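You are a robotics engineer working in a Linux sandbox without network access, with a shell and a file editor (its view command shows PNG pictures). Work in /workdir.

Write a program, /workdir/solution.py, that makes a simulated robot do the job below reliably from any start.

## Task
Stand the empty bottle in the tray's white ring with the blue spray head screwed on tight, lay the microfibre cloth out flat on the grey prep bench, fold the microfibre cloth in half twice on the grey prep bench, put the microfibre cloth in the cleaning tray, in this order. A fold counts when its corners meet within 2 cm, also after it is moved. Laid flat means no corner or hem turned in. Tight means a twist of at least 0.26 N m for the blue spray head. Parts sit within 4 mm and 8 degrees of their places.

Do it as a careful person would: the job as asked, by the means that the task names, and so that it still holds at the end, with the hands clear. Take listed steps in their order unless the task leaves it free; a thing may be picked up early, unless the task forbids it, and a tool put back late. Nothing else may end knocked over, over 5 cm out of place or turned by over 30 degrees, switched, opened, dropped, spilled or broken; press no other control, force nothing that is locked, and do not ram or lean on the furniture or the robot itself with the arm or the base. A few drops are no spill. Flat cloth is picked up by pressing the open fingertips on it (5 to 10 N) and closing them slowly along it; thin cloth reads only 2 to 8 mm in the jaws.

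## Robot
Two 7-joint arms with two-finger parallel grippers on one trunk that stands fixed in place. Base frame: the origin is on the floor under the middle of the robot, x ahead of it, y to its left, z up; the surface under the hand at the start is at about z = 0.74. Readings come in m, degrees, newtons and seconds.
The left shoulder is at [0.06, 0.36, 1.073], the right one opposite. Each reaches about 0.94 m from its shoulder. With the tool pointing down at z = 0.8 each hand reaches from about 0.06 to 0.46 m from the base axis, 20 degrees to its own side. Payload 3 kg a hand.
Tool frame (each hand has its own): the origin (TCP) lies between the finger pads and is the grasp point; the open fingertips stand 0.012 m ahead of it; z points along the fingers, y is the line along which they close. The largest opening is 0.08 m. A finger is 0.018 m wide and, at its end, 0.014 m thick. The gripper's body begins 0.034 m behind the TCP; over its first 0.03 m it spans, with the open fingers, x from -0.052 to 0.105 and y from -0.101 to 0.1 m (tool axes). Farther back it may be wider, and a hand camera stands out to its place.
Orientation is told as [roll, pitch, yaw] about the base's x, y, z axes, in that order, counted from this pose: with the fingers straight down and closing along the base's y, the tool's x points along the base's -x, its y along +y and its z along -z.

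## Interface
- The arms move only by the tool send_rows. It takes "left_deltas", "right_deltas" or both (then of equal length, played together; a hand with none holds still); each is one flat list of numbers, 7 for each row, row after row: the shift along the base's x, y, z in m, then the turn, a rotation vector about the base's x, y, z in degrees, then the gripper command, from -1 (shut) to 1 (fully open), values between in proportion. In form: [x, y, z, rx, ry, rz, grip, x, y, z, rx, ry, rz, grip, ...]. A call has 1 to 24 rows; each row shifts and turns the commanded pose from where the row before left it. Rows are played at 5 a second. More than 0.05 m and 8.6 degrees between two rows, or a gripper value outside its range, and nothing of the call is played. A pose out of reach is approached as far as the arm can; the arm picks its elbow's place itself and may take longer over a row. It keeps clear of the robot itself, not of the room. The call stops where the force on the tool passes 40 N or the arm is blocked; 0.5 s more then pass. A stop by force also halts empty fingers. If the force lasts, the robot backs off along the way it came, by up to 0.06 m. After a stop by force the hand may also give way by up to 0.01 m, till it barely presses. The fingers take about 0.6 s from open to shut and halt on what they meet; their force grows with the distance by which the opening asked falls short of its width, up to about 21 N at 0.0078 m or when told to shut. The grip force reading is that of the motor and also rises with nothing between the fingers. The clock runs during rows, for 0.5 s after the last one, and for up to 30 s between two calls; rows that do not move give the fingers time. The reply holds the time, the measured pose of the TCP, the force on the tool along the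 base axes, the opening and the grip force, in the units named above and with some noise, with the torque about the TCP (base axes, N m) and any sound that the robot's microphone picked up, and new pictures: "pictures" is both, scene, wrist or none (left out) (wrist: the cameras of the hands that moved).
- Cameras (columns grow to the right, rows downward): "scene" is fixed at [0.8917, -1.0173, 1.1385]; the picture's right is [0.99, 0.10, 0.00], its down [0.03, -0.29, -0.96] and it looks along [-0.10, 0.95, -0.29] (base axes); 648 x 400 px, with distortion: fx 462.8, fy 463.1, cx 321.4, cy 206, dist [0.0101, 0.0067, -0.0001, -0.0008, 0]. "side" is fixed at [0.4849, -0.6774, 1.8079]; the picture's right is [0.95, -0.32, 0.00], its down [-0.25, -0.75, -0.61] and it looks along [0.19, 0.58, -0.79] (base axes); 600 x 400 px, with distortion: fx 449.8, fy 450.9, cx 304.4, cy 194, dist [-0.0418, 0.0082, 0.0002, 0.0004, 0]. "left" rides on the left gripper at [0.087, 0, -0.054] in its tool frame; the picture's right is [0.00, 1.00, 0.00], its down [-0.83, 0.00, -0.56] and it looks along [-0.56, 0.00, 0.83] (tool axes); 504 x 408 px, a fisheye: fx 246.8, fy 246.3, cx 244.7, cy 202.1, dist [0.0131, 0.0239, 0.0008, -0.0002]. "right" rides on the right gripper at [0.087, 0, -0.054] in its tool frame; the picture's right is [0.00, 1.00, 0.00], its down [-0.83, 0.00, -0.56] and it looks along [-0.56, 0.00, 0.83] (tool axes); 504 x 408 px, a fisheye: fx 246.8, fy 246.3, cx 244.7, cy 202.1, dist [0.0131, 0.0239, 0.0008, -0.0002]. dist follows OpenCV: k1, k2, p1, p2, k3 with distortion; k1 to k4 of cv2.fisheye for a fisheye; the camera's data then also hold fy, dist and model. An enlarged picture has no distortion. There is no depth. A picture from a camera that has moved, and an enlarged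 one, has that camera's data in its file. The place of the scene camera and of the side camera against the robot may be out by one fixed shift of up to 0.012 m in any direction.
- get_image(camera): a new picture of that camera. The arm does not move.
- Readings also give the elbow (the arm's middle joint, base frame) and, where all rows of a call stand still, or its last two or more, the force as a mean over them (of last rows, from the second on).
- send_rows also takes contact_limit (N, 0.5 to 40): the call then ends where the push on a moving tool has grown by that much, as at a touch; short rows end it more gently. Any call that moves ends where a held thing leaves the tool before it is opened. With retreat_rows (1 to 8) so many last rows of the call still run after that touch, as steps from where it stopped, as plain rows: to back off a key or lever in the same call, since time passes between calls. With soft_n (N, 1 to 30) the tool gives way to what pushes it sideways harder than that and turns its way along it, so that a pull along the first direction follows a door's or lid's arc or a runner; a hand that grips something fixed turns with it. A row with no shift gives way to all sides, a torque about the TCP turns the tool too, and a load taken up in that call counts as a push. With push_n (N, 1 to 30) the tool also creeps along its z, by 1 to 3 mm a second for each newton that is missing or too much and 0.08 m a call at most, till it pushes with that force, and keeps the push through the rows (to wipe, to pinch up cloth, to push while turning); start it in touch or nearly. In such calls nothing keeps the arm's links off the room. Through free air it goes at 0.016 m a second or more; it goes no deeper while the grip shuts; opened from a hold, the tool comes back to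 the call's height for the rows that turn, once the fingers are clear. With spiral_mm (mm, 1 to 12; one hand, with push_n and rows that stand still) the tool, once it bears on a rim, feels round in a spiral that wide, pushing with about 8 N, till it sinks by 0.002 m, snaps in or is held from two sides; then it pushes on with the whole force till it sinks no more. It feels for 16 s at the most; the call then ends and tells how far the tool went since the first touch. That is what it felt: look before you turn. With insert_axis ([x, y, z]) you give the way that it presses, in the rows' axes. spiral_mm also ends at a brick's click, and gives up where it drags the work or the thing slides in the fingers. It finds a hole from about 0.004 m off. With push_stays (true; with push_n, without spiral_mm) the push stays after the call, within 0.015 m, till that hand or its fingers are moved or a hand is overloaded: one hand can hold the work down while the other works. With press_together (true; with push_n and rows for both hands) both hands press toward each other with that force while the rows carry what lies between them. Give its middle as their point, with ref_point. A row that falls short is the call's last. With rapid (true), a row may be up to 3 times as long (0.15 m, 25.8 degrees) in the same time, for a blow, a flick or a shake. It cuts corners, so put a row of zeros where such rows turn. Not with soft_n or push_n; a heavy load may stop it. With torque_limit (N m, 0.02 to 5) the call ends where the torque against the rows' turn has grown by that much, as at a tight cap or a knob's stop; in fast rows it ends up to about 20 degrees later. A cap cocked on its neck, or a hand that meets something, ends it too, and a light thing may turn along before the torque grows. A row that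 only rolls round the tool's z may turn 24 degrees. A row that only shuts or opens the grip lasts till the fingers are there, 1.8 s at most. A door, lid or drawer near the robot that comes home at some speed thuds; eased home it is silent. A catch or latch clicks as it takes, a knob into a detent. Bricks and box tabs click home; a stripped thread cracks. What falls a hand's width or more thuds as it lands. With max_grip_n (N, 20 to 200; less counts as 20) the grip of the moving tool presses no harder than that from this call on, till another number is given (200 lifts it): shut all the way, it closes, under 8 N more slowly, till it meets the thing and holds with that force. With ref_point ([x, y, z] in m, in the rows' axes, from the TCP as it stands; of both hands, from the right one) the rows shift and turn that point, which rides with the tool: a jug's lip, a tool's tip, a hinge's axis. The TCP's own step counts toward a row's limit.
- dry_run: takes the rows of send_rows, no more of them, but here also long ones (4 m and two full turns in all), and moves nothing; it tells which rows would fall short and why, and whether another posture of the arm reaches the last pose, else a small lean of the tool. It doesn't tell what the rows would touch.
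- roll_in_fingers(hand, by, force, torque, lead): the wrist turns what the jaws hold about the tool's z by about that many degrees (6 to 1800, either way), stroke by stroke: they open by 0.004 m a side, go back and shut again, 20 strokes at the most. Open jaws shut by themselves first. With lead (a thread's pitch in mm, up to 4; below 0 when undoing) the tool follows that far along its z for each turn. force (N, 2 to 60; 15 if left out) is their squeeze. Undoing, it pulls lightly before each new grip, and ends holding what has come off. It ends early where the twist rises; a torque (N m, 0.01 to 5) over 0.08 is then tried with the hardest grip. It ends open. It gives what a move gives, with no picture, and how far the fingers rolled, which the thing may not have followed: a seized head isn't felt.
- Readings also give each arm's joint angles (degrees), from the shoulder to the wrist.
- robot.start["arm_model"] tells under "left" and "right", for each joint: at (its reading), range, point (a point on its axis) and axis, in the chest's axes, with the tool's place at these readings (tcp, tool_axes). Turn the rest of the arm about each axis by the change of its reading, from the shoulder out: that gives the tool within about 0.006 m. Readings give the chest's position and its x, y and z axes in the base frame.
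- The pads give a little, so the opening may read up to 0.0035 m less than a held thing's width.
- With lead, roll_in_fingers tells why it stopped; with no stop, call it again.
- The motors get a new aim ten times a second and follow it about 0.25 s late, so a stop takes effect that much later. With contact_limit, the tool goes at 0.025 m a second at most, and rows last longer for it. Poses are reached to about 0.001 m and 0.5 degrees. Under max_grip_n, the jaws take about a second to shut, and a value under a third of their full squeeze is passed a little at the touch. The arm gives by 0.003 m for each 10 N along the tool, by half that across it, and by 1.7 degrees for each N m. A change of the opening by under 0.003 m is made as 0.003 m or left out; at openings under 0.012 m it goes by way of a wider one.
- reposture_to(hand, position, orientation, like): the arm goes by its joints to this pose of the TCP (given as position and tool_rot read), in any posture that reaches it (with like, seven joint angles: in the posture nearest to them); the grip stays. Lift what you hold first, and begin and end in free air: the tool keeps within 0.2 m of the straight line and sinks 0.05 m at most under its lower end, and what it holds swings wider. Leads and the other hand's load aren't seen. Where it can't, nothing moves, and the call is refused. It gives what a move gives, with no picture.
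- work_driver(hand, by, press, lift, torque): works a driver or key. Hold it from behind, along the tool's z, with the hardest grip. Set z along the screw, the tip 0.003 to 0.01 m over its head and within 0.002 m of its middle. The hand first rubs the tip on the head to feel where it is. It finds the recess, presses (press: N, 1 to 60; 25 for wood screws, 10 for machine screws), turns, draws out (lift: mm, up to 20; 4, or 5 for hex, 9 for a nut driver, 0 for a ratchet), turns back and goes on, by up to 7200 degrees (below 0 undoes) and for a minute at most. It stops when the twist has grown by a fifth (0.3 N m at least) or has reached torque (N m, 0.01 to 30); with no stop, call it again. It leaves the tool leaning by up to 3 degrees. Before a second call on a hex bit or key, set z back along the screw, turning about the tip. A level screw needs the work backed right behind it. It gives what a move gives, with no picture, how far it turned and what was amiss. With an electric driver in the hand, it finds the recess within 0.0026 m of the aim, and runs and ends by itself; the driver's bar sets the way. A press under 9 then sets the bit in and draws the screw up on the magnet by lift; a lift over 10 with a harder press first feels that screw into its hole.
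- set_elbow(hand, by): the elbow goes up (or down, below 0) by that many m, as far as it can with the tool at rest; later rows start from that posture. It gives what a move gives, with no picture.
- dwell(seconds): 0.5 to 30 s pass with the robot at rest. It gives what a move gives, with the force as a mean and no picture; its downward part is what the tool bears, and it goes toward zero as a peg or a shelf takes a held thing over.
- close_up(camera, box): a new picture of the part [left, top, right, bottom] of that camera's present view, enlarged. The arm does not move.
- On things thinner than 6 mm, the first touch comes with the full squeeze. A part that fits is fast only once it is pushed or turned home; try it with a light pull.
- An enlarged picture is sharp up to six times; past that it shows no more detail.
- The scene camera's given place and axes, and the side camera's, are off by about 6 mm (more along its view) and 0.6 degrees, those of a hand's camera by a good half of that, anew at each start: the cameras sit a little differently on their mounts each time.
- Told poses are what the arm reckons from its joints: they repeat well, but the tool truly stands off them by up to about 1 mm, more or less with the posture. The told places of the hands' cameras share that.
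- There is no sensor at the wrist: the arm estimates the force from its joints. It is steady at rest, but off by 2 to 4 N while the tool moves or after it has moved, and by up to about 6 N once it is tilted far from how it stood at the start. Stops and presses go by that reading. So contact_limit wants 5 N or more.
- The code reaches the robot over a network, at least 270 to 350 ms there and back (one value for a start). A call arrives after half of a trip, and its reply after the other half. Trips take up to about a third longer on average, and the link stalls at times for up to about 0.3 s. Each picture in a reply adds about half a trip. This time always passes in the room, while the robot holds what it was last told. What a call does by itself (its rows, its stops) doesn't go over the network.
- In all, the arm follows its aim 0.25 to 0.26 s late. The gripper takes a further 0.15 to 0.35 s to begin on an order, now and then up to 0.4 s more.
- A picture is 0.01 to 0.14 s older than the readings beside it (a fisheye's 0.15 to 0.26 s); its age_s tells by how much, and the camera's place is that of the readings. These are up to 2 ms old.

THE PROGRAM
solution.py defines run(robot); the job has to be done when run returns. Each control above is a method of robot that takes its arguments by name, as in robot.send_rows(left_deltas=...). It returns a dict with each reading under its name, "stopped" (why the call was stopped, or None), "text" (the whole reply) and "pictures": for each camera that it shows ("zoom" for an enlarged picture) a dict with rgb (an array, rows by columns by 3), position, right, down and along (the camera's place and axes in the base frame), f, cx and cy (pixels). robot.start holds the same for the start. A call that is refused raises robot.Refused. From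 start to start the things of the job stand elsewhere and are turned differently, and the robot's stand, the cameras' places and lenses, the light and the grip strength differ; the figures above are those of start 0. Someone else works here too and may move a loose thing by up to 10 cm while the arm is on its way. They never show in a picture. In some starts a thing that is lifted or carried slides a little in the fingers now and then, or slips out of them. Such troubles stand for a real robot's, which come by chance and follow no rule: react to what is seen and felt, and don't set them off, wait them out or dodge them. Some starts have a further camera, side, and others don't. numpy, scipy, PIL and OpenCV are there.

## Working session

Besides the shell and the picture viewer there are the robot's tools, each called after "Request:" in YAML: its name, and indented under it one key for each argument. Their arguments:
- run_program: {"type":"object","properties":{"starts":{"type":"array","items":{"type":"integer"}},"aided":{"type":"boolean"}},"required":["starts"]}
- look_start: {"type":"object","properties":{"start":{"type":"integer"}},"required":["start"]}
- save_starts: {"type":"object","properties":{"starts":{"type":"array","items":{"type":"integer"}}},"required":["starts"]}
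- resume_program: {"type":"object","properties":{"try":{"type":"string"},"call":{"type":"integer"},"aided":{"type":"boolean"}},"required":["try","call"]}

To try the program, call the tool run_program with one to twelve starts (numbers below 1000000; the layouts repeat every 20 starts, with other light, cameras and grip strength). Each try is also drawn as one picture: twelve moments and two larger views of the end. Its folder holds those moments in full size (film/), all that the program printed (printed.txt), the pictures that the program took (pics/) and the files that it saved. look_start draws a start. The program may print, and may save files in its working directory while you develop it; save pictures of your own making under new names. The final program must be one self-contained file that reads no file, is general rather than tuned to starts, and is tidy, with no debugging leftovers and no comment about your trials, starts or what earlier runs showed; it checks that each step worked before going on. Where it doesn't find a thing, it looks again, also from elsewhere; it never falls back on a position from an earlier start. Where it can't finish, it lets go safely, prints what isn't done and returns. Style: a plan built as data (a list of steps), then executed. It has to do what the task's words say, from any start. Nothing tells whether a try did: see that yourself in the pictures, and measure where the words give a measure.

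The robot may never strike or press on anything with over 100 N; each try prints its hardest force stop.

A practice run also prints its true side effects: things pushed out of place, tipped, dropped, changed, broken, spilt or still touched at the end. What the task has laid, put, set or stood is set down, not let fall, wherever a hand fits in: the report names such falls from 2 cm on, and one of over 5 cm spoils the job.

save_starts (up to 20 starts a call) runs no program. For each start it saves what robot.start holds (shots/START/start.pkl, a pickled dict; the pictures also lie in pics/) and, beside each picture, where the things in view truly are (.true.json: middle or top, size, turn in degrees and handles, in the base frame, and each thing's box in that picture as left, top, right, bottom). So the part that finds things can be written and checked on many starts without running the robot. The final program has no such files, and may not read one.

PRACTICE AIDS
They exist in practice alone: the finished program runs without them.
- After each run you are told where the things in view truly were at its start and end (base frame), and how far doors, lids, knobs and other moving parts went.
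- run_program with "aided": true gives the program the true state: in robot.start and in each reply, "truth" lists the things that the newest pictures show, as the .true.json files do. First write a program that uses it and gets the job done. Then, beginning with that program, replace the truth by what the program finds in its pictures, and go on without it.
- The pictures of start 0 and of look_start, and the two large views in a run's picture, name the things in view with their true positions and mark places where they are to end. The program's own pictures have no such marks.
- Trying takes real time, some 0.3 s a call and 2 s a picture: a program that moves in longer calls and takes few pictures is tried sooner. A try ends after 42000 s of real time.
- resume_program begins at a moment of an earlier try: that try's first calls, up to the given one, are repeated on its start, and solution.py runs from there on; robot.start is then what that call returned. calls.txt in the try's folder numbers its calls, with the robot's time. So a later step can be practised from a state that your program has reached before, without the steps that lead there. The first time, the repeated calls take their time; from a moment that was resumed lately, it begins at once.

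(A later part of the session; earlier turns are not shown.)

Request:
run_program:
  starts: [300,301,302,303,304,305,306,307,308,309,310,311]

```text
start 300: the program ran to its end; ended at 366 s after 179 calls; force stops 1, the hardest at 41 N; side effects: none; picture: runs/053_start300/film.png
truly, at the start (base frame, m): empty spray bottle middle [0.653, -0.015, 0.822], turned -89.0 degrees; blue spray head middle [0.617, -0.111, 0.844], turned -78.0 degrees; microfibre cloth middle [0.479, -0.193, 0.761], its own corners [[0.436, -0.087, 0.747], [0.457, -0.23, 0.742], [0.437, -0.179, 0.804], [0.558, -0.093, 0.742]], 30% lying open; grey prep bench top [0.715, 0.15, 0.74], turned -90.0 degrees; kit tray top [0.493, 0.46, 0.744], turned -90.0 degrees; new spray trigger middle [0.613, -0.093, 0.902], turned to -0.0 degrees (shut 0.0, open 22.0); steel stand middle [0.618, -0.117, 0.816], turned -78.0 degrees; cleaning tray middle [0.525, 0.46, 0.753], turned -90.0 degrees
truly, at the end (base frame, m): empty spray bottle middle [0.632, 0.501, 0.826], turned 70.0 degrees; blue spray head middle [0.626, 0.501, 0.86], turned 0.0 degrees; microfibre cloth middle [0.5, 0.494, 0.753], its own corners [[0.565, 0.421, 0.749], [0.573, 0.428, 0.746], [0.576, 0.433, 0.76], [0.574, 0.421, 0.752]], 26% lying open; grey prep bench top [0.715, 0.15, 0.74], turned -90.0 degrees; kit tray top [0.493, 0.46, 0.744], turned -90.0 degrees; new spray trigger middle [0.607, 0.501, 0.918], turned to -0.0 degrees (shut 0.0, open 22.0); cleaning tray middle [0.525, 0.46, 0.753], turned -90.0 degrees; steel stand middle [0.618, -0.117, 0.816], turned -78.0 degrees
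truly, parts that move: new spray trigger turns from 0 (shut) to 22 (open) degrees: -0 at the start, -0 to -0 on the way, -0 at the end
Done.

start 301: the program ran to its end; ended at 467 s after 219 calls; force stops 0; side effects: none; picture: runs/053_start301/film.png
truly, at the start (base frame, m): empty spray bottle middle [0.632, -0.006, 0.822], turned -94.0 degrees; blue spray head middle [0.667, -0.09, 0.844], turned -60.0 degrees; microfibre cloth middle [0.479, -0.193, 0.761], its own corners [[0.436, -0.087, 0.747], [0.457, -0.23, 0.742], [0.437, -0.179, 0.804], [0.558, -0.093, 0.742]], 30% lying open; grey prep bench top [0.715, 0.15, 0.74], turned -90.0 degrees; kit tray top [0.493, 0.46, 0.744], turned -90.0 degrees; new spray trigger middle [0.657, -0.073, 0.902], turned to -0.0 degrees (shut 0.0, open 22.0); steel stand middle [0.67, -0.095, 0.816], turned -60.0 degrees
truly, at the end (base frame, m): empty spray bottle middle [0.633, 0.5, 0.826], turned 55.0 degrees; blue spray head middle [0.627, 0.5, 0.86], turned 0.0 degrees; microfibre cloth middle [0.502, 0.492, 0.753], its own corners [[0.571, 0.422, 0.749], [0.575, 0.426, 0.746], [0.58, 0.434, 0.755], [0.573, 0.419, 0.752]], 26% lying open; grey prep bench top [0.715, 0.15, 0.74], turned -90.0 degrees; kit tray top [0.493, 0.46, 0.744], turned -90.0 degrees; new spray trigger middle [0.608, 0.5, 0.918], turned to -0.0 degrees (shut 0.0, open 22.0); cleaning tray middle [0.525, 0.46, 0.753], turned -90.0 degrees
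truly, parts that move: new spray trigger turns from 0 (shut) to 22 (open) degrees: -0 at the start, -0 to -0 on the way, -0 at the end
Could not lay the cloth out flat: the cloth is not where it was
Done.

start 302: the program ran to its end; ended at 1849 s after 710 calls; force stops 0; side effects: none; picture: runs/053_start302/film.png
truly, at the start (base frame, m): empty spray bottle middle [0.721, 0.084, 0.822], turned -57.0 degrees; blue spray head middle [0.739, -0.025, 0.844], turned -77.0 degrees; microfibre cloth middle [0.529, -0.143, 0.761], its own corners [[0.486, -0.037, 0.747], [0.507, -0.18, 0.742], [0.487, -0.129, 0.804], [0.608, -0.043, 0.742]], 30% lying open; grey prep bench top [0.765, 0.2, 0.74], turned -90.0 degrees; kit tray top [0.543, 0.51, 0.744], turned -90.0 degrees; new spray trigger middle [0.734, -0.007, 0.902], turned to -0.0 degrees (shut 0.0, open 22.0); steel stand middle [0.74, -0.031, 0.816], turned -77.0 degrees; cleaning tray middle [0.575, 0.51, 0.753], turned -90.0 degrees
truly, at the end (base frame, m): empty spray bottle middle [0.681, 0.55, 0.826], turned -68.0 degrees; blue spray head middle [0.687, 0.55, 0.86], turned 180.0 degrees; microfibre cloth middle [0.544, 0.548, 0.754], its own corners [[0.627, 0.495, 0.753], [0.621, 0.483, 0.749], [0.611, 0.483, 0.752], [0.623, 0.485, 0.746]], 27% lying open; grey prep bench top [0.765, 0.2, 0.74], turned -90.0 degrees; kit tray top [0.542, 0.51, 0.744], turned -90.0 degrees; new spray trigger middle [0.706, 0.55, 0.918], turned to -0.0 degrees (shut 0.0, open 22.0); cleaning tray middle [0.574, 0.51, 0.753], turned -90.0 degrees
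truly, parts that move: new spray trigger turns from 0 (shut) to 22 (open) degrees: -0 at the start, -0 to -0 on the way, -0 at the end
Could not fold the cloth in half: corners of the cloth lie 23 mm apart
Could not lay the cloth out flat: no corner of the doubled cloth lies free
Could not lay the cloth out flat: the cloth lies where a hand cannot take it
Could not fold the cloth in half again: corners of the cloth lie 19 mm apart
Could not lay the cloth out flat: the cloth is not where it was
Could not fold the cloth in half: corners of the cloth lie 24 mm apart
Could not fold the cloth in half: corners of the cloth lie 30 mm apart
Done.

start 303: the program ran to its end; ended at 416 s after 201 calls; force stops 1, the hardest at 41 N; side effects: none; picture: runs/053_start303/film.png
truly, at the start (base frame, m): empty spray bottle middle [0.663, 0.08, 0.822], turned -126.0 degrees; blue spray head middle [0.656, -0.028, 0.844], turned -110.0 degrees; microfibre cloth middle [0.479, -0.143, 0.761], its own corners [[0.436, -0.037, 0.747], [0.457, -0.18, 0.742], [0.437, -0.129, 0.804], [0.558, -0.043, 0.742]], 30% lying open; grey prep bench top [0.715, 0.2, 0.74], turned -90.0 degrees; kit tray top [0.493, 0.51, 0.744], turned -90.0 degrees; new spray trigger middle [0.662, -0.01, 0.902], turned to -0.0 degrees (shut 0.0, open 22.0); steel stand middle [0.654, -0.033, 0.816], turned -110.0 degrees; cleaning tray middle [0.525, 0.51, 0.753], turned -90.0 degrees
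truly, at the end (base frame, m): empty spray bottle middle [0.632, 0.55, 0.826], turned -106.0 degrees; blue spray head middle [0.638, 0.55, 0.86], turned 180.0 degrees; microfibre cloth middle [0.497, 0.538, 0.753], its own corners [[0.571, 0.475, 0.752], [0.574, 0.479, 0.746], [0.58, 0.488, 0.76], [0.58, 0.473, 0.754]], 27% lying open; grey prep bench top [0.715, 0.2, 0.74], turned -90.0 degrees; kit tray top [0.493, 0.51, 0.744], turned -90.0 degrees; new spray trigger middle [0.657, 0.55, 0.918], turned to -0.0 degrees (shut 0.0, open 22.0); cleaning tray middle [0.525, 0.51, 0.753], turned -90.0 degrees
truly, parts that move: new spray trigger turns from 0 (shut) to 22 (open) degrees: -0 at the start, -0 to -0 on the way, -0 at the end
Done.

start 304: the program ran to its end; ended at 1005 s after 411 calls; force stops 0; side effects: none; picture: runs/053_start304/film.png
truly, at the start (base frame, m): empty spray bottle middle [0.633, 0.015, 0.822], turned -91.0 degrees; blue spray head middle [0.632, -0.105, 0.844], turned -104.0 degrees; microfibre cloth middle [0.429, -0.193, 0.761], its own corners [[0.386, -0.087, 0.747], [0.407, -0.23, 0.742], [0.387, -0.179, 0.804], [0.508, -0.093, 0.742]], 30% lying open; grey prep bench top [0.665, 0.15, 0.74], turned -90.0 degrees; kit tray top [0.443, 0.46, 0.744], turned -90.0 degrees; new spray trigger middle [0.637, -0.086, 0.902], turned to -0.0 degrees (shut 0.0, open 22.0); steel stand middle [0.631, -0.11, 0.816], turned -104.0 degrees; cleaning tray middle [0.475, 0.46, 0.753], turned -90.0 degrees
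truly, at the end (base frame, m): empty spray bottle middle [0.582, 0.499, 0.826], turned -77.0 degrees; blue spray head middle [0.588, 0.499, 0.86], turned 180.0 degrees; microfibre cloth middle [0.445, 0.497, 0.754], its own corners [[0.534, 0.45, 0.752], [0.53, 0.439, 0.75], [0.515, 0.437, 0.75], [0.526, 0.44, 0.749]], 27% lying open; grey prep bench top [0.665, 0.15, 0.74], turned -90.0 degrees; kit tray top [0.443, 0.46, 0.744], turned -90.0 degrees; new spray trigger middle [0.607, 0.499, 0.918], turned to -0.0 degrees (shut 0.0, open 22.0); cleaning tray middle [0.475, 0.46, 0.753], turned -90.0 degrees; steel stand middle [0.631, -0.11, 0.816], turned -104.0 degrees
truly, parts that move: new spray trigger turns from 0 (shut) to 22 (open) degrees: -0 at the start, -0 to -0 on the way, -0 at the end
Could not lay the cloth out flat: the cloth lies where a hand cannot take it
Could not put the cloth in the tray: corners of the cloth lie 24 mm apart
Done.

start 305: the program ran to its end; ended at 784 s after 336 calls; force stops 0; side effects: none; picture: runs/053_start305/film.png
truly, at the start (base frame, m): empty spray bottle middle [0.541, 0.063, 0.822], turned -113.0 degrees; blue spray head middle [0.586, -0.081, 0.844], turned -94.0 degrees; microfibre cloth middle [0.379, -0.143, 0.761], its own corners [[0.336, -0.037, 0.747], [0.357, -0.18, 0.742], [0.337, -0.129, 0.804], [0.458, -0.043, 0.742]], 30% lying open; grey prep bench top [0.615, 0.2, 0.74], turned -90.0 degrees; kit tray top [0.393, 0.51, 0.744], turned -90.0 degrees; new spray trigger middle [0.587, -0.062, 0.902], turned to -0.0 degrees (shut 0.0, open 22.0); steel stand middle [0.585, -0.087, 0.816], turned -94.0 degrees; cleaning tray middle [0.425, 0.51, 0.753], turned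 -90.0 degrees
truly, at the end (base frame, m): empty spray bottle middle [0.532, 0.549, 0.826], turned -110.0 degrees; blue spray head middle [0.538, 0.549, 0.86], turned 180.0 degrees; microfibre cloth middle [0.403, 0.534, 0.753], its own corners [[0.474, 0.468, 0.746], [0.47, 0.459, 0.748], [0.475, 0.458, 0.756], [0.474, 0.471, 0.764]], 27% lying open; grey prep bench top [0.615, 0.2, 0.74], turned -90.0 degrees; kit tray top [0.393, 0.51, 0.744], turned -90.0 degrees; new spray trigger middle [0.557, 0.549, 0.918], turned to -0.0 degrees (shut 0.0, open 22.0); cleaning tray middle [0.425, 0.51, 0.753], turned -90.0 degrees; steel stand middle [0.585, -0.087, 0.816], turned -94.0 degrees
truly, parts that move: new spray trigger turns from 0 (shut) to 22 (open) degrees: -0 at the start, -0 to -0 on the way, -0 at the end
Could not put the cloth in the tray: corners of the cloth lie 19 mm apart
Done.

start 306: the program ran to its end; ended at 614 s after 244 calls; force stops 0; side effects: none; picture: runs/053_start306/film.png
truly, at the start (base frame, m): empty spray bottle middle [0.538, -0.002, 0.822], turned -89.0 degrees; blue spray head middle [0.59, -0.098, 0.844], turned -120.0 degrees; microfibre cloth middle [0.379, -0.193, 0.761], its own corners [[0.336, -0.087, 0.747], [0.357, -0.23, 0.742], [0.337, -0.179, 0.804], [0.458, -0.093, 0.742]], 30% lying open; grey prep bench top [0.615, 0.15, 0.74], turned -90.0 degrees; kit tray top [0.393, 0.46, 0.744], turned -90.0 degrees; new spray trigger middle [0.6, -0.082, 0.902], turned to -0.0 degrees (shut 0.0, open 22.0); steel stand middle [0.587, -0.103, 0.816], turned -120.0 degrees
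truly, at the end (base frame, m): empty spray bottle middle [0.532, 0.5, 0.826], turned -60.0 degrees; blue spray head middle [0.538, 0.5, 0.86], turned -180.0 degrees; microfibre cloth middle [0.398, 0.494, 0.753], its own corners [[0.466, 0.426, 0.754], [0.474, 0.432, 0.746], [0.478, 0.443, 0.757], [0.48, 0.427, 0.752]], 27% lying open; grey prep bench top [0.615, 0.15, 0.74], turned -90.0 degrees; kit tray top [0.393, 0.46, 0.744], turned -90.0 degrees; new spray trigger middle [0.557, 0.5, 0.918], turned to -0.0 degrees (shut 0.0, open 22.0); cleaning tray middle [0.425, 0.46, 0.753], turned -90.0 degrees; steel stand middle [0.587, -0.103, 0.816], turned -120.0 degrees
truly, parts that move: new spray trigger turns from 0 (shut) to 22 (open) degrees: -0 at the start, -0 to -0 on the way, -0 at the end
Done.

start 307: the program ran to its end; ended at 554 s after 247 calls; force stops 1, the hardest at 40 N; side effects: none; picture: runs/053_start307/film.png
truly, at the start (base frame, m): empty spray bottle middle [0.643, 0.117, 0.822], turned -70.0 degrees; blue spray head middle [0.67, 0.006, 0.844], turned -58.0 degrees; microfibre cloth middle [0.479, -0.093, 0.761], its own corners [[0.436, 0.013, 0.747], [0.457, -0.13, 0.742], [0.437, -0.079, 0.804], [0.558, 0.007, 0.742]], 30% lying open; grey prep bench top [0.715, 0.25, 0.74], turned -90.0 degrees; kit tray top [0.493, 0.56, 0.744], turned -90.0 degrees; new spray trigger middle [0.66, 0.022, 0.902], turned to -0.0 degrees (shut 0.0, open 22.0); steel stand middle [0.673, 0.001, 0.816], turned -58.0 degrees; cleaning tray middle [0.525, 0.56, 0.753], turned -90.0 degrees
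truly, at the end (base frame, m): empty spray bottle middle [0.632, 0.6, 0.826], turned -102.0 degrees; blue spray head middle [0.638, 0.6, 0.86], turned -180.0 degrees; microfibre cloth middle [0.499, 0.582, 0.753], its own corners [[0.567, 0.509, 0.751], [0.572, 0.516, 0.749], [0.574, 0.521, 0.761], [0.575, 0.508, 0.752]], 27% lying open; grey prep bench top [0.715, 0.25, 0.74], turned -90.0 degrees; kit tray top [0.493, 0.56, 0.744], turned -90.0 degrees; new spray trigger middle [0.657, 0.6, 0.918], turned to -0.0 degrees (shut 0.0, open 22.0); cleaning tray middle [0.525, 0.56, 0.753], turned -90.0 degrees
truly, parts that move: new spray trigger turns from 0 (shut) to 22 (open) degrees: -0 at the start, -0 to -0 on the way, -0 at the end
Could not lay the cloth out flat: the cloth lies where a hand cannot take it
Done.

start 308: the program ran to its end; ended at 1404 s after 545 calls; force stops 0; side effects: none; picture: runs/053_start308/film.png
truly, at the start (base frame, m): empty spray bottle middle [0.532, -0.016, 0.822], turned -99.0 degrees; blue spray head middle [0.542, -0.103, 0.844], turned -84.0 degrees; microfibre cloth middle [0.379, -0.193, 0.761], its own corners [[0.336, -0.087, 0.747], [0.357, -0.23, 0.742], [0.337, -0.179, 0.804], [0.458, -0.093, 0.742]], 30% lying open; grey prep bench top [0.615, 0.15, 0.74], turned -90.0 degrees; kit tray top [0.393, 0.46, 0.744], turned -90.0 degrees; new spray trigger middle [0.54, -0.084, 0.902], turned to -0.0 degrees (shut 0.0, open 22.0); steel stand middle [0.543, -0.109, 0.816], turned -84.0 degrees
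truly, at the end (base frame, m): empty spray bottle middle [0.534, 0.5, 0.826], turned -105.0 degrees; blue spray head middle [0.54, 0.5, 0.86], turned -180.0 degrees; microfibre cloth middle [0.399, 0.481, 0.753], its own corners [[0.473, 0.413, 0.754], [0.474, 0.414, 0.75], [0.478, 0.43, 0.76], [0.476, 0.414, 0.757]], 26% lying open; grey prep bench top [0.615, 0.15, 0.74], turned -90.0 degrees; kit tray top [0.393, 0.46, 0.744], turned -90.0 degrees; new spray trigger middle [0.559, 0.5, 0.918], turned to -0.0 degrees (shut 0.0, open 22.0); cleaning tray middle [0.425, 0.46, 0.753], turned -90.0 degrees; steel stand middle [0.543, -0.109, 0.816], turned -84.0 degrees
truly, parts that move: new spray trigger turns from 0 (shut) to 22 (open) degrees: -0 at the start, -0 to -0 on the way, -0 at the end
Could not lay the cloth out flat: the cloth lies where a hand cannot take it
Could not fold the cloth in half: corners of the cloth lie 27 mm apart
Could not fold the cloth in half: corners of the cloth lie 26 mm apart
Could not lay the cloth out flat: the cloth is not where it was
Could not lay the cloth out flat: stopped in row 7 (left hand): the held thing left the tool; the commanded pose is now the measured one
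Done.

start 309: the program ran to its end; ended at 1343 s after 543 calls; force stops 0; side effects: none; picture: runs/053_start309/film.png
truly, at the start (base frame, m): empty spray bottle middle [0.56, -0.019, 0.822], turned -94.0 degrees; blue spray head middle [0.52, -0.12, 0.844], turned -72.0 degrees; microfibre cloth middle [0.379, -0.243, 0.761], its own corners [[0.336, -0.137, 0.747], [0.357, -0.28, 0.742], [0.337, -0.229, 0.804], [0.458, -0.143, 0.742]], 30% lying open; grey prep bench top [0.615, 0.1, 0.74], turned -90.0 degrees; kit tray top [0.393, 0.41, 0.744], turned -90.0 degrees; new spray trigger middle [0.514, -0.102, 0.902], turned to -0.0 degrees (shut 0.0, open 22.0); steel stand middle [0.522, -0.126, 0.816], turned -72.0 degrees
truly, at the end (base frame, m): empty spray bottle middle [0.532, 0.449, 0.826], turned 68.0 degrees; blue spray head middle [0.526, 0.449, 0.86], turned 0.0 degrees; microfibre cloth middle [0.397, 0.444, 0.754], its own corners [[0.483, 0.392, 0.754], [0.48, 0.38, 0.748], [0.469, 0.384, 0.751], [0.475, 0.386, 0.747]], 27% lying open; grey prep bench top [0.615, 0.1, 0.74], turned -90.0 degrees; kit tray top [0.393, 0.41, 0.744], turned -90.0 degrees; new spray trigger middle [0.507, 0.449, 0.918], turned to -0.0 degrees (shut 0.0, open 22.0); cleaning tray middle [0.425, 0.41, 0.753], turned -90.0 degrees; steel stand middle [0.522, -0.126, 0.816], turned -72.0 degrees
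truly, parts that move: new spray trigger turns from 0 (shut) to 22 (open) degrees: -0 at the start, -0 to -0 on the way, -0 at the end
Could not lay the cloth out flat: the cloth is not where it was
Could not fold the cloth in half again: corners of the cloth lie 22 mm apart
Could not fold the cloth in half: corners of the cloth lie 23 mm apart
Could not lay the cloth out flat: stopped in row 2 (right hand): the arm was blocked (arm near the robot's body); the commanded pose is now the measured one
Done.

start 310: the program ran to its end; ended at 474 s after 212 calls; force stops 0; side effects: none; picture: runs/053_start310/film.png
truly, at the start (base frame, m): empty spray bottle middle [0.639, -0.02, 0.822], turned -97.0 degrees; blue spray head middle [0.578, -0.148, 0.844], turned -74.0 degrees; microfibre cloth middle [0.429, -0.243, 0.761], its own corners [[0.386, -0.137, 0.747], [0.407, -0.28, 0.742], [0.387, -0.229, 0.804], [0.508, -0.143, 0.742]], 30% lying open; grey prep bench top [0.665, 0.1, 0.74], turned -90.0 degrees; kit tray top [0.443, 0.41, 0.744], turned -90.0 degrees; new spray trigger middle [0.573, -0.129, 0.902], turned to -0.0 degrees (shut 0.0, open 22.0); steel stand middle [0.58, -0.153, 0.816], turned -74.0 degrees
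truly, at the end (base frame, m): empty spray bottle middle [0.582, 0.451, 0.826], turned 62.0 degrees; blue spray head middle [0.576, 0.451, 0.86], turned 0.0 degrees; microfibre cloth middle [0.454, 0.441, 0.754], its own corners [[0.538, 0.382, 0.753], [0.534, 0.382, 0.746], [0.535, 0.394, 0.761], [0.538, 0.38, 0.759]], 26% lying open; grey prep bench top [0.665, 0.1, 0.74], turned -90.0 degrees; kit tray top [0.443, 0.41, 0.744], turned -90.0 degrees; new spray trigger middle [0.557, 0.451, 0.918], turned to -0.0 degrees (shut 0.0, open 22.0); cleaning tray middle [0.475, 0.41, 0.753], turned -90.0 degrees; steel stand middle [0.58, -0.153, 0.816], turned -74.0 degrees
truly, parts that move: new spray trigger turns from 0 (shut) to 22 (open) degrees: -0 at the start, -0 to -0 on the way, -0 at the end
Done.

start 311: the program ran to its end; ended at 440 s after 202 calls; force stops 0; side effects: none; picture: runs/053_start311/film.png
truly, at the start (base frame, m): empty spray bottle middle [0.552, -0.03, 0.822], turned -101.0 degrees; blue spray head middle [0.577, -0.16, 0.844], turned -87.0 degrees; microfibre cloth middle [0.379, -0.243, 0.761], its own corners [[0.336, -0.137, 0.747], [0.357, -0.28, 0.742], [0.337, -0.229, 0.804], [0.458, -0.143, 0.742]], 30% lying open; grey prep bench top [0.615, 0.1, 0.74], turned -90.0 degrees; kit tray top [0.393, 0.41, 0.744], turned -90.0 degrees; new spray trigger middle [0.576, -0.141, 0.902], turned to -0.0 degrees (shut 0.0, open 22.0); steel stand middle [0.577, -0.166, 0.816], turned -87.0 degrees; cleaning tray middle [0.425, 0.41, 0.753], turned -90.0 degrees
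truly, at the end (base frame, m): empty spray bottle middle [0.534, 0.451, 0.826], turned 76.0 degrees; blue spray head middle [0.528, 0.451, 0.86], turned 0.0 degrees; microfibre cloth middle [0.408, 0.448, 0.753], its own corners [[0.483, 0.384, 0.753], [0.487, 0.388, 0.746], [0.488, 0.396, 0.76], [0.489, 0.382, 0.757]], 26% lying open; grey prep bench top [0.615, 0.1, 0.74], turned -90.0 degrees; kit tray top [0.393, 0.41, 0.744], turned -90.0 degrees; new spray trigger middle [0.509, 0.451, 0.918], turned to -0.0 degrees (shut 0.0, open 22.0); cleaning tray middle [0.425, 0.41, 0.753], turned -90.0 degrees; steel stand middle [0.577, -0.166, 0.816], turned -87.0 degrees
truly, parts that move: new spray trigger turns from 0 (shut) to 22 (open) degrees: -0 at the start, -0 to -0 on the way, -0 at the end
Done.
```

```bash
cd /workdir; ls runs/053_start300 runs/053_start300/film; cat > dev/meas.py <<'EOF'
import numpy as np, sys
D={300:([[0.565,0.421,0.749],[0.573,0.428,0.746],[0.576,0.433,0.76],[0.574,0.421,0.752]],(0.632,0.501),(0.525,0.46)),
301:([[0.571,0.422,0.749],[0.575,0.426,0.746],[0.58,0.434,0.755],[0.573,0.419,0.752]],(0.633,0.5),(0.525,0.46)),
302:([[0.627,0.495,0.753],[0.621,0.483,0.749],[0.611,0.483,0.752],[0.623,0.485,0.746]],(0.681,0.55),(0.574,0.51)),
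303:([[0.571,0.475,0.752],[0.574,0.479,0.746],[0.58,0.488,0.76],[0.58,0.473,0.754]],(0.632,0.55),(0.525,0.51)),
304:([[0.534,0.45,0.752],[0.53,0.439,0.75],[0.515,0.437,0.75],[0.526,0.44,0.749]],(0.582,0.499),(0.475,0.46)),
305:([[0.474,0.468,0.746],[0.47,0.459,0.748],[0.475,0.458,0.756],[0.474,0.471,0.764]],(0.532,0.549),(0.425,0.51)),
306:([[0.466,0.426,0.754],[0.474,0.432,0.746],[0.478,0.443,0.757],[0.48,0.427,0.752]],(0.532,0.5),(0.425,0.46)),
307:([[0.567,0.509,0.751],[0.572,0.516,0.749],[0.574,0.521,0.761],[0.575,0.508,0.752]],(0.632,0.6),(0.525,0.56)),
308:([[0.473,0.413,0.754],[0.474,0.414,0.75],[0.478,0.43,0.76],[0.476,0.414,0.757]],(0.534,0.5),(0.425,0.46)),
309:([[0.483,0.392,0.754],[0.48,0.38,0.748],[0.469,0.384,0.751],[0.475,0.386,0.747]],(0.532,0.449),(0.425,0.41)),
310:([[0.538,0.382,0.753],[0.534,0.382,0.746],[0.535,0.394,0.761],[0.538,0.38,0.759]],(0.582,0.451),(0.475,0.41)),
311:([[0.483,0.384,0.753],[0.487,0.388,0.746],[0.488,0.396,0.76],[0.489,0.382,0.757]],(0.534,0.451),(0.425,0.41))}
for k,(c,b,t) in D.items():
    c=np.array(c)*1000; d=c[:,None]-c[None]; h=np.linalg.norm(d[...,:2],axis=-1); f=np.linalg.norm(d,axis=-1)
    pr=[(0,1),(2,3),(0,3),(1,2),(0,2),(1,3)]
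    print(k,'xy %.1f 3d %.1f'%(h.max(),f.max()),' '.join('%d%d:%.0f/%.0f'%(a,b_,h[a,b_],f[a,b_]) for a,b_ in pr),'ring %.1f'%(1000*np.linalg.norm(np.array(b)-t-[.108,.04])))
EOF
python dev/meas.py
```

```text
runs/053_start300:
calls.txt
film
film.png
pics
printed.txt
solution.py

runs/053_start300/film:
00_0s.png
01_22s.png
02_38s.png
03_63s.png
04_82s.png
05_111s.png
06_135s.png
07_172s.png
08_206s.png
09_260s.png
10_307s.png
11_366s.png
300 xy 16.3 3d 19.6 01:11/11 23:12/15 03:9/9 12:6/15 02:16/20 13:7/9 ring 1.4
301 xy 16.6 3d 16.8 01:6/6 23:17/17 03:4/5 12:9/13 02:15/16 13:7/9 ring 0.0
302 xy 20.0 3d 20.0 01:13/14 23:12/14 03:11/13 12:10/10 02:20/20 13:3/4 ring 1.0
303 xy 15.8 3d 17.7 01:5/8 23:15/16 03:9/9 12:11/18 02:16/18 13:8/12 ring 1.0
304 xy 23.0 3d 23.1 01:12/12 23:11/11 03:13/13 12:15/15 02:23/23 13:4/4 ring 1.4
305 xy 13.0 3d 20.4 01:10/10 23:13/15 03:3/18 12:5/9 02:10/14 13:13/20 ring 1.4
306 xy 20.8 3d 21.0 01:10/13 23:16/17 03:14/14 12:12/16 02:21/21 13:8/10 ring 1.0
307 xy 13.9 3d 17.1 01:9/9 23:13/16 03:8/8 12:5/13 02:14/17 13:9/9 ring 1.0
308 xy 17.7 3d 19.3 01:1/4 23:16/16 03:3/4 12:16/19 02:18/19 13:2/7 ring 1.0
309 xy 16.1 3d 16.4 01:12/14 23:6/7 03:10/12 12:12/12 02:16/16 13:8/8 ring 1.4
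310 xy 14.3 3d 19.2 01:4/8 23:14/14 03:2/6 12:12/19 02:12/15 13:4/14 ring 1.4
311 xy 14.0 3d 16.2 01:6/9 23:14/14 03:6/7 12:8/16 02:13/15 13:6/13 ring 1.4
```

View /workdir/runs/053_start304/film.png

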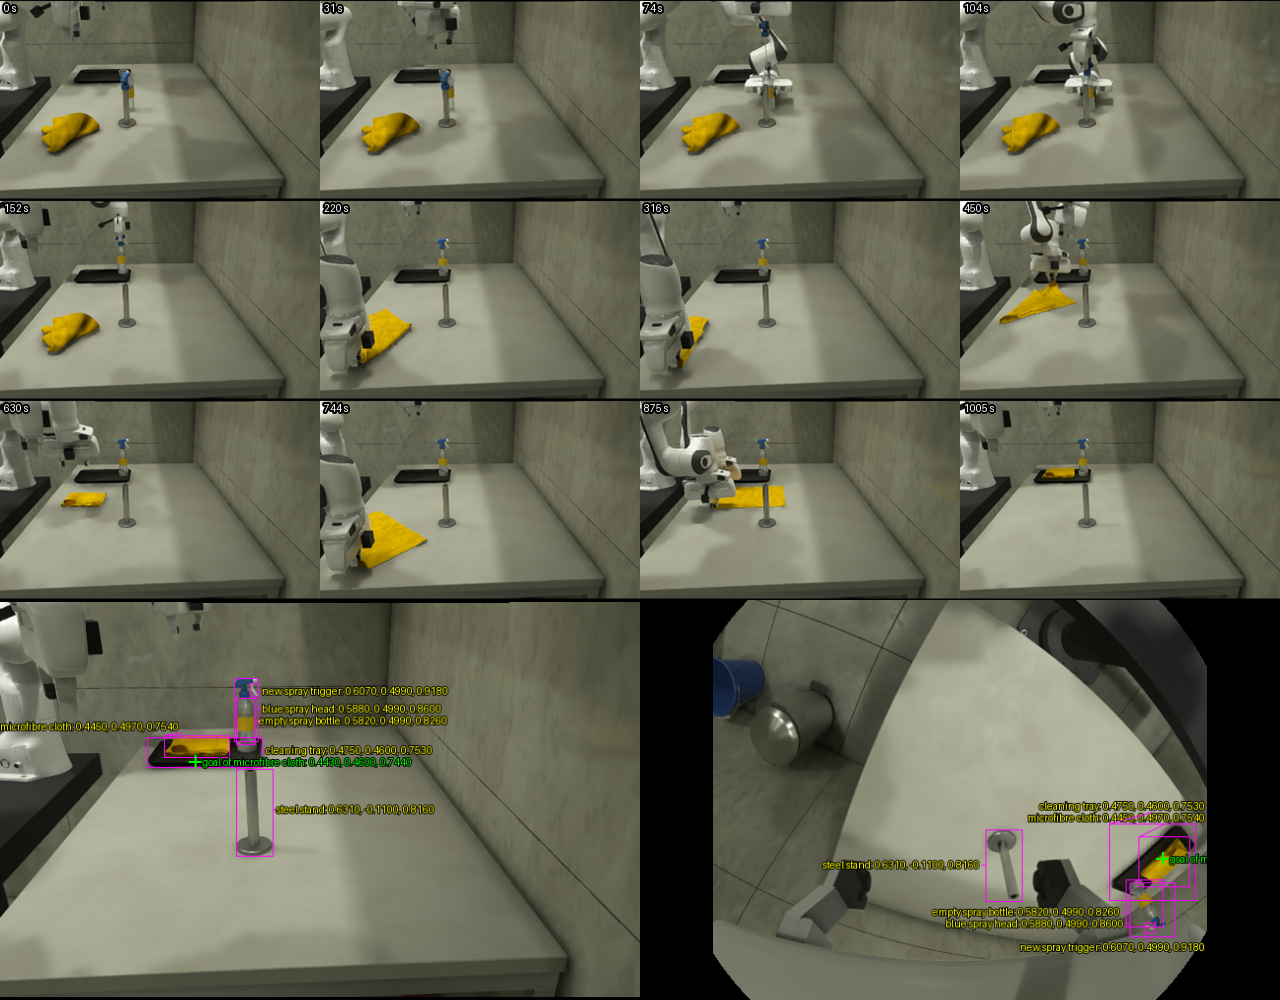

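```bash
cd /workdir; for r in 050 051 052; do echo "== $r"; grep -H '^## \(f1\|f2\|slid\|tray\)' runs/${r}_start*/log.txt | sed 's/runs\/0.._start//; s/\/log.txt:##//' | cut -c1-130; done; grep -n "FOLD = " runs/05[012]_start*/solution.py | grep -E "start(201|213|225)"
```

```text
== 050
201 f1 t363 (-3 -14 13 2) (6 -12 24 2) top24 d171 b270 a0 est 2 14
201 f2 t395 z2 (-2 -14 5) (2 -16 8) (-13 -4 22) xy 19 3d 24 top41 d172 b141 a2 est 18
201 slid t412 z2 (-2 -14 5) (1 -16 8) (-13 -4 20) xy 18 3d 22 top35 d172 b142 a-3 est
201 tray t441 z6 (-1 -10 9) (1 -12 12) (-5 2 22) xy 14 3d 17 top36 d183 b148 a-6 est 15
201 f1 t685 (-5 -10 7 2) (4 -10 24 8) top24 d169 b270 a-2 est 12 12
201 f2 t711 z2 (-4 -10 8) (4 -10 9) (-13 6 36) xy 23 3d 36 top38 d171 b139 a0 est 16
201 slid t728 z2 (-6 -10 7) (3 -10 9) (-12 4 33) xy 21 3d 33 top35 d171 b140 a-3 est
201 tray t753 z6 (-5 -9 11) (1 -9 13) (-6 7 31) xy 16 3d 26 top36 d181 b146 a-5 est 15
202 f1 FAILED t322 (-9 -13 8 8) (9 -15 17 10) top22 d170 b269 a-0 est 16 18
202 f1 FAILED t519 (-9 -24 12 14) (7 -14 16 6) top22 d170 b275 a1 est 25 17
202 f1 t741 (-12 -5 5 2) (3 -6 10 3) top18 d168 b267 a0 est 12 8
202 f2 t773 z2 (-12 -5 5) (-1 -5 8) (-7 6 17) xy 13 3d 17 top37 d170 b138 a0 est 11
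202 slid t789 z2 (-11 -4 5) (-1 -5 8) (-6 6 16) xy 12 3d 16 top35 d171 b138 a-2 est
202 tray t813 z6 (-11 -3 9) (0 -3 11) (-1 9 18) xy 15 3d 17 top36 d181 b142 a-8 est 11
203 f1 t366 (-8 -13 14 2) (2 -9 21 5) top22 d169 b272 a-1 est 15 10
203 f2 FAILED t392 z2 (-7 -11 7) (1 -7 8) (-16 9 36) xy 24 3d 38 top41 d172 b138 a5 est 25
203 f1 FAILED t613 (-329 0 2 5) (-336 5 5 4) top8 d335 b258 a3 est
203 f1 FAILED t625 (-329 2 2 5) (-336 7 5 4) top8 d334 b258 a3 est
203 f1 FAILED t636 (-329 1 2 5) (-336 6 5 4) top8 d335 b258 a3 est
203 f1 FAILED t647 (-329 1 2 5) (-336 6 5 4) top8 d334 b258 a3 est
203 f1 FAILED t658 (-329 1 2 5) (-336 6 5 4) top8 d334 b258 a3 est
203 f1 FAILED t669 (-329 1 2 5) (-336 6 5 4) top8 d334 b258 a3 est
203 f1 FAILED t680 (-329 1 2 5) (-336 6 5 4) top8 d334 b258 a3 est
203 f1 FAILED t691 (-329 2 2 5) (-336 8 5 4) top8 d334 b258 a3 est
203 f1 FAILED t701 (-329 0 2 5) (-336 6 5 4) top8 d334 b258 a3 est
204 f1 FAILED t329 (-14 -14 9 5) (14 -16 16 8) top24 d171 b269 a-1 est 19 21
204 f1 t639 (-8 -15 20 8) (1 -8 18 6) top23 d167 b269 a1 est 17 7
204 f2 t669 z3 (-4 -14 7) (0 -16 11) (-5 -8 16) xy 16 3d 17 top37 d169 b138 a4 est 8
204 slid t687 z3 (-3 -13 7) (0 -15 11) (-5 -7 16) xy 15 3d 17 top34 d171 b137 a-2 est
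204 tray t712 z8 (-3 -9 11) (-1 -11 15) (-4 -1 20) xy 11 3d 13 top38 d181 b144 a-1 est 11
206 f1 t545 (-11 -11 15 14) (-1 -8 6 3) top19 d169 b268 a0 est 16 4
206 f2 t576 z4 (-11 -10 8) (-7 -14 12) (-7 -3 17) xy 15 3d 17 top34 d174 b139 a2 est 16
206 slid t595 z3 (-12 -9 8) (-6 -13 11) (-7 -2 15) xy 14 3d 16 top32 d175 b140 a-3 est
206 tray t621 z7 (-11 -8 12) (-7 -11 15) (-6 0 18) xy 13 3d 15 top36 d180 b145 a-4 est 14
207 f1 t477 (-8 -9 10 2) (1 -6 13 2) top19 d167 b266 a4 est 11 7
207 f2 t510 z2 (-7 -8 7) (-2 -11 9) (-5 3 21) xy 14 3d 19 top36 d170 b141 a2 est 14
207 slid t527 z2 (-8 -8 7) (-2 -12 9) (-5 2 20) xy 14 3d 18 top34 d170 b141 a-3 est
207 tray t557 z6 (-7 -6 11) (-3 -7 13) (-2 7 24) xy 14 3d 19 top34 d180 b144 a-2 est 13
208 f1 FAILED t465 (-14 -14 15 8) (12 -14 20 11) top21 d172 b273 a-2 est 20 19
209 f1 FAILED t428 (-12 -6 10 11) (-19 -5 13 2) top24 d171 b268 a-2 est 13 19
209 f1 t701 (-12 -10 11 10) (-3 -10 14 2) top21 d171 b269 a1 est 18 11
209 f2 t727 z6 (-13 -9 7) (-9 -13 10) (-8 2 16) xy 15 3d 16 top55 d175 b139 a2 est 16
209 slid t745 z6 (-15 -9 7) (-10 -12 9) (-8 3 16) xy 17 3d 17 top45 d176 b139 a-2 est
209 tray t771 z10 (-15 -7 10) (-11 -12 13) (-3 4 19) xy 17 3d 18 top47 d182 b144 a-5 est 17
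210 f1 FAILED t342 (-11 -15 4 3) (17 -21 14 3) top18 d173 b275 a-11 est 19 28
210 f1 FAILED t576 (-21 -13 12 6) (-1 -8 14 4) top19 d173 b269 a2 est 24 7
211 f1 FAILED t324 (-10 -9 7 6) (14 -13 12 2) top20 d172 b267 a-1 est 14 19
211 f1 FAILED t613 (-15 -9 18 2) (2 -11 19 11) top22 d168 b269 a2 est 20 7
212 f1 t441 (-10 -12 15 5) (8 -14 14 6) top24 d171 b271 a-2 est 17 16
212 f2 t466 z2 (-9 -12 3) (0 -10 12) (-8 -4 16) xy 15 3d 16 top45 d170 b141 a0 est 11
212 slid t486 z2 (-9 -12 4) (1 -10 11) (-8 -3 16) xy 14 3d 16 top42 d171 b142 a-3 est
212 tray t516 z6 (-9 -11 8) (0 -10 14) (-3 0 17) xy 14 3d 15 top43 d180 b147 a-5 est 11
== 051
213 f1 FAILED t378 (7 -7 15 2) (22 -10 13 4) top19 d177 b270 a-7 est 4 25
213 f1 FAILED t609 (-17 -14 16 13) (4 -17 15 14) top19 d171 b273 a4 est 21 19
214 f1 t360 (2 -2 17 2) (7 -7 16 3) top20 d170 b270 a0 est 5 11
214 f2 t390 z2 (2 -4 5) (8 -13 10) (-4 -2 19) xy 16 3d 18 top34 d174 b143 a2 est 15
214 slid t408 z2 (2 -4 5) (7 -13 10) (-4 -3 19) xy 14 3d 17 top31 d173 b143 a0 est
214 tray t435 z6 (1 -2 10) (5 -8 14) (2 7 21) xy 15 3d 16 top36 d181 b144 a0 est 14
215 f1 t374 (-3 -13 14 2) (7 -10 18 8) top20 d171 b270 a-1 est 2 15
215 f2 FAILED t400 z2 (-1 -10 6) (4 -11 12) (-10 4 24) xy 20 3d 24 top42 d174 b140 a0 est 18
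215 f1 t823 (-2 -18 11 3) (8 -11 17 9) top20 d170 b272 a3 est 1 17
216 f1 t371 (10 -2 13 4) (7 -8 22 12) top22 d171 b269 a-1 est 2 11
216 f2 t411 z2 (10 -2 5) (11 -18 4) (4 -9 12) xy 20 3d 20 top32 d177 b141 a-2 est 10
216 slid t430 z2 (11 -2 5) (12 -18 3) (5 -9 12) xy 21 3d 21 top29 d177 b142 a-2 est
216 tray t454 z7 (10 10 9) (12 -4 10) (7 7 17) xy 14 3d 14 top35 d182 b142 a-5 est 13
217 f1 t341 (-4 -12 8 6) (11 -13 18 6) top26 d171 b270 a0 est 12 18
217 f2 t372 z2 (-6 -12 4) (3 -8 17) (-8 -2 21) xy 13 3d 20 top46 d173 b139 a0 est 12
217 slid t391 z2 (-5 -12 4) (4 -9 16) (-7 -2 20) xy 13 3d 19 top42 d173 b140 a-3 est
217 tray t416 z6 (-5 -11 9) (2 -9 18) (-7 0 22) xy 12 3d 17 top48 d181 b144 a0 est 13
217 f1 t809 (-7 -13 12 8) (-1 -15 21 9) top24 d169 b272 a-1 est 15 11
218 f1 t455 (-2 -10 15 2) (5 -6 8 5) top20 d168 b269 a-3 est 4 11
218 f2 t480 z2 (-1 -7 10) (3 -5 18) (-2 8 20) xy 15 3d 19 top46 d170 b137 a-4 est 15
218 slid t498 z2 (-1 -8 10) (2 -6 17) (-3 7 20) xy 15 3d 19 top39 d170 b136 a-3 est
218 tray t522 z6 (2 -5 15) (0 -4 21) (-1 11 23) xy 16 3d 20 top43 d179 b142 a-1 est 16
219 f1 t330 (-1 -6 9 4) (8 -11 18 4) top23 d171 b269 a-9 est 1 15
219 f2 FAILED t355 z2 (-2 -8 4) (6 -7 13) (-10 4 18) xy 19 3d 20 top44 d174 b139 a-7 est 18
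219 f1 t772 (-7 -7 21 4) (6 -11 18 14) top22 d170 b269 a3 est 12 14
219 f2 t798 z3 (-2 -9 6) (4 -8 9) (-3 -2 13) xy 10 3d 11 top33 d173 b138 a5 est 9
219 slid t815 z3 (-2 -8 6) (3 -8 9) (-4 -1 13) xy 9 3d 10 top31 d172 b138 a-3 est
220 f1 t366 (-2 -8 13 2) (0 -16 16 12) top22 d166 b264 a-1 est 9 13
220 f2 t392 z2 (-1 -8 6) (2 -8 9) (1 0 17) xy 8 3d 15 top37 d173 b139 a-0 est 9
220 slid t409 z2 (-1 -7 6) (2 -8 8) (1 1 16) xy 9 3d 14 top32 d173 b140 a-4 est
220 tray t434 z6 (3 -4 9) (2 -5 12) (7 9 19) xy 14 3d 17 top37 d185 b145 a-1 est 17
220 f1 t619 (-9 -16 11 2) (6 -8 16 10) top25 d169 b270 a-0 est 17 11
220 f2 t646 z2 (-8 -15 4) (3 -19 7) (-5 -8 14) xy 19 3d 20 top41 d174 b143 a2 est 11
220 slid t663 z2 (-8 -14 4) (3 -20 6) (-5 -8 14) xy 20 3d 20 top39 d174 b143 a-3 est
220 tray t692 z6 (-10 -8 9) (3 -10 9) (0 2 16) xy 13 3d 15 top44 d184 b144 a-3 est 11
221 f1 t438 (3 -4 10 3) (9 -10 19 9) top22 d170 b271 a2 est 1 14
221 f2 t464 z2 (2 -5 5) (8 -3 13) (-5 8 17) xy 17 3d 19 top43 d175 b138 a2 est 16
221 slid t481 z2 (2 -5 5) (8 -4 13) (-4 8 16) xy 16 3d 18 top37 d174 b138 a-3 est
221 tray FAILED t505 z6 (-2 3 9) (4 7 16) (-6 18 20) xy 19 3d 23 top41 d181 b143 a-7 est 20
222 f1 t393 (0 -12 16 2) (-5 -9 37 13) top37 d169 b270 a2 est 2 6
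222 f2 FAILED t419 z2 (0 -11 6) (19 -11 2) (12 9 23) xy 23 3d 29 top38 d183 b144 a7 est 21
222 f1 t769 (4 -9 13 7) (11 -9 28 5) top28 d173 b270 a-1 est 1 16
222 f2 FAILED t796 z2 (4 -9 5) (10 -8 10) (-11 11 31) xy 28 3d 36 top44 d175 b138 a0 est 30
223 f1 t432 (2 -8 16 2) (3 -7 24 4) top24 d170 b269 a3 est 2 9
223 f2 FAILED t478 z2 (3 -7 8) (-33 1 9) (-10 3 47) xy 36 3d 46 top47 d179 b150 a1 est 32
223 f1 t733 (-5 -8 17 11) (0 -8 21 3) top27 d169 b270 a-3 est 11 6
223 f2 t760 z3 (-5 -9 8) (4 -7 4) (-1 6 16) xy 15 3d 18 top41 d174 b139 a-1 est 13
223 slid t776 z3 (-4 -9 8) (4 -7 4) (-1 6 16) xy 15 3d 18 top37 d173 b139 a-3 est
223 tray t802 z8 (-4 -6 11) (4 -4 9) (1 10 19) xy 16 3d 18 top40 d183 b141 a0 est 15
224 f1 t349 (-5 -5 15 2) (13 -10 11 9) top22 d172 b269 a1 est 10 17
224 f2 t381 z2 (-3 -4 11) (-2 -7 19) (-16 3 19) xy 16 3d 23 top52 d170 b139 a2 est 11
224 slid t400 z2 (-3 -5 10) (-3 -8 18) (-15 1 16) xy 15 3d 20 top51 d172 b139 a-4 est
224 tray t425 z6 (2 -3 15) (2 -2 22) (-5 11 21) xy 15 3d 19 top41 d183 b143 a6 est 16
224 f1 t672 (-4 -11 21 6) (11 -11 13 2) top22 d170 b269 a0 est 2 15
224 f2 t699 z3 (-1 -10 8) (3 -7 15) (-7 2 21) xy 13 3d 19 top46 d173 b138 a-1 est 13
224 slid t717 z3 (-1 -10 8) (3 -8 15) (-7 2 21) xy 14 3d 19 top42 d172 b138 a-3 est
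224 tray t745 z7 (-2 -10 12) (2 -8 18) (-5 6 26) xy 16 3d 21 top48 d181 b143 a-6 est 15
== 052
225 f1 t417 (-2 -12 17 3) (-1 -11 23 11) top23 d168 b270 a1 est 1 9
225 f2 t444 z2 (-2 -12 7) (4 -9 7) (1 1 18) xy 13 3d 17 top36 d171 b141 a0 est 14
225 slid t463 z2 (-2 -12 7) (4 -9 7) (1 1 17) xy 13 3d 16 top33 d172 b140 a-3 est
225 tray FAILED t491 z6 (-4 -8 12) (4 -6 11) (5 9 21) xy 19 3d 21 top35 d184 b148 a-3 est 20
226 f1 FAILED t284 (-8 -17 13 2) (-5 -13 19 2) top19 d168 b270 a4 est 19 17
226 f1 t512 (-3 -13 17 2) (8 -13 18 2) top20 d170 b269 a-1 est 3 16
226 f2 FAILED t543 z2 (-1 -13 5) (2 -14 7) (-16 -2 31) xy 21 3d 33 top39 d171 b139 a0 est 22
230 f1 t636 (-9 -9 22 3) (3 -16 20 4) top23 d167 b270 a3 est 14 14
231 f1 FAILED t298 (-265 9 61 2) (-287 -4 52 3) top61 d335 b256 a2 est
231 f1 FAILED t405 (-277 6 48 5) (-336 -2 2 8) top61 d334 b255 a0 est
231 f1 t487 (3 -7 13 2) (9 -7 12 5) top20 d172 b270 a-4 est 4 13
231 f2 t513 z2 (4 -7 8) (4 -13 13) (-11 4 29) xy 22 3d 29 top40 d173 b140 a-2 est 15
231 slid t533 z2 (4 -7 8) (4 -13 13) (-10 3 28) xy 21 3d 28 top35 d174 b139 a-3 est
231 tray FAILED t558 z6 (3 -2 11) (4 -4 17) (-3 13 29) xy 18 3d 26 top37 d183 b142 a2 est 19
232 f1 FAILED t380 (-2 -12 6 4) (7 -18 25 10) top25 d169 b268 a0 est 4 20
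233 f1 FAILED t587 (-8 -25 7 6) (8 -16 19 2) top26 d169 b272 a3 est 25 19
234 f1 t367 (1 -8 21 2) (6 -10 21 9) top21 d169 b272 a6 est 3 12
234 f2 FAILED t398 z2 (4 -9 9) (8 -7 14) (-8 6 31) xy 21 3d 30 top42 d175 b139 a9 est 22
234 f1 t624 (1 -8 16 2) (1 -6 16 9) top20 d169 b268 a5 est 1 5
235 f1 t392 (-5 -13 5 6) (5 -17 20 9) top27 d168 b271 a5 est 17 14
235 f2 FAILED t417 z2 (-9 -12 3) (6 -4 12) (-1 -3 17) xy 16 3d 18 top42 d177 b139 a7 est 18
242 f1 t368 (-3 -13 15 2) (-1 -13 25 10) top25 d168 b268 a1 est 3 9
242 f2 t399 z2 (-3 -12 6) (6 -12 3) (-1 1 19) xy 15 3d 22 top41 d174 b143 a3 est 15
242 slid t415 z2 (-4 -12 6) (6 -13 3) (-1 1 18) xy 15 3d 21 top34 d174 b143 a-2 est
242 tray t446 z6 (-4 -5 10) (4 -6 9) (4 9 21) xy 16 3d 19 top38 d186 b144 a-2 est 16
runs/050_start201/solution.py:1271:FIRST_FOLD = Fold(0.026, 0.002, 0.0085, -2.7, 0.127)
runs/050_start201/solution.py:1272:SECOND_FOLD = Fold(0.07, -0.005, 0.002, -2.5, 0.102)
runs/051_start213/solution.py:1281:FIRST_FOLD = Fold(0.026, 0.0, 0.0095, 0.0, 0.127)
runs/051_start213/solution.py:1282:SECOND_FOLD = Fold(0.07, -0.005, 0.005, -2.5, 0.102)
runs/052_start225/solution.py:1281:FIRST_FOLD = Fold(0.026, 0.003, 0.0115, 3.0, 0.127)
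runs/052_start225/solution.py:1282:SECOND_FOLD = Fold(0.07, -0.005, 0.005, -2.5, 0.102)
```

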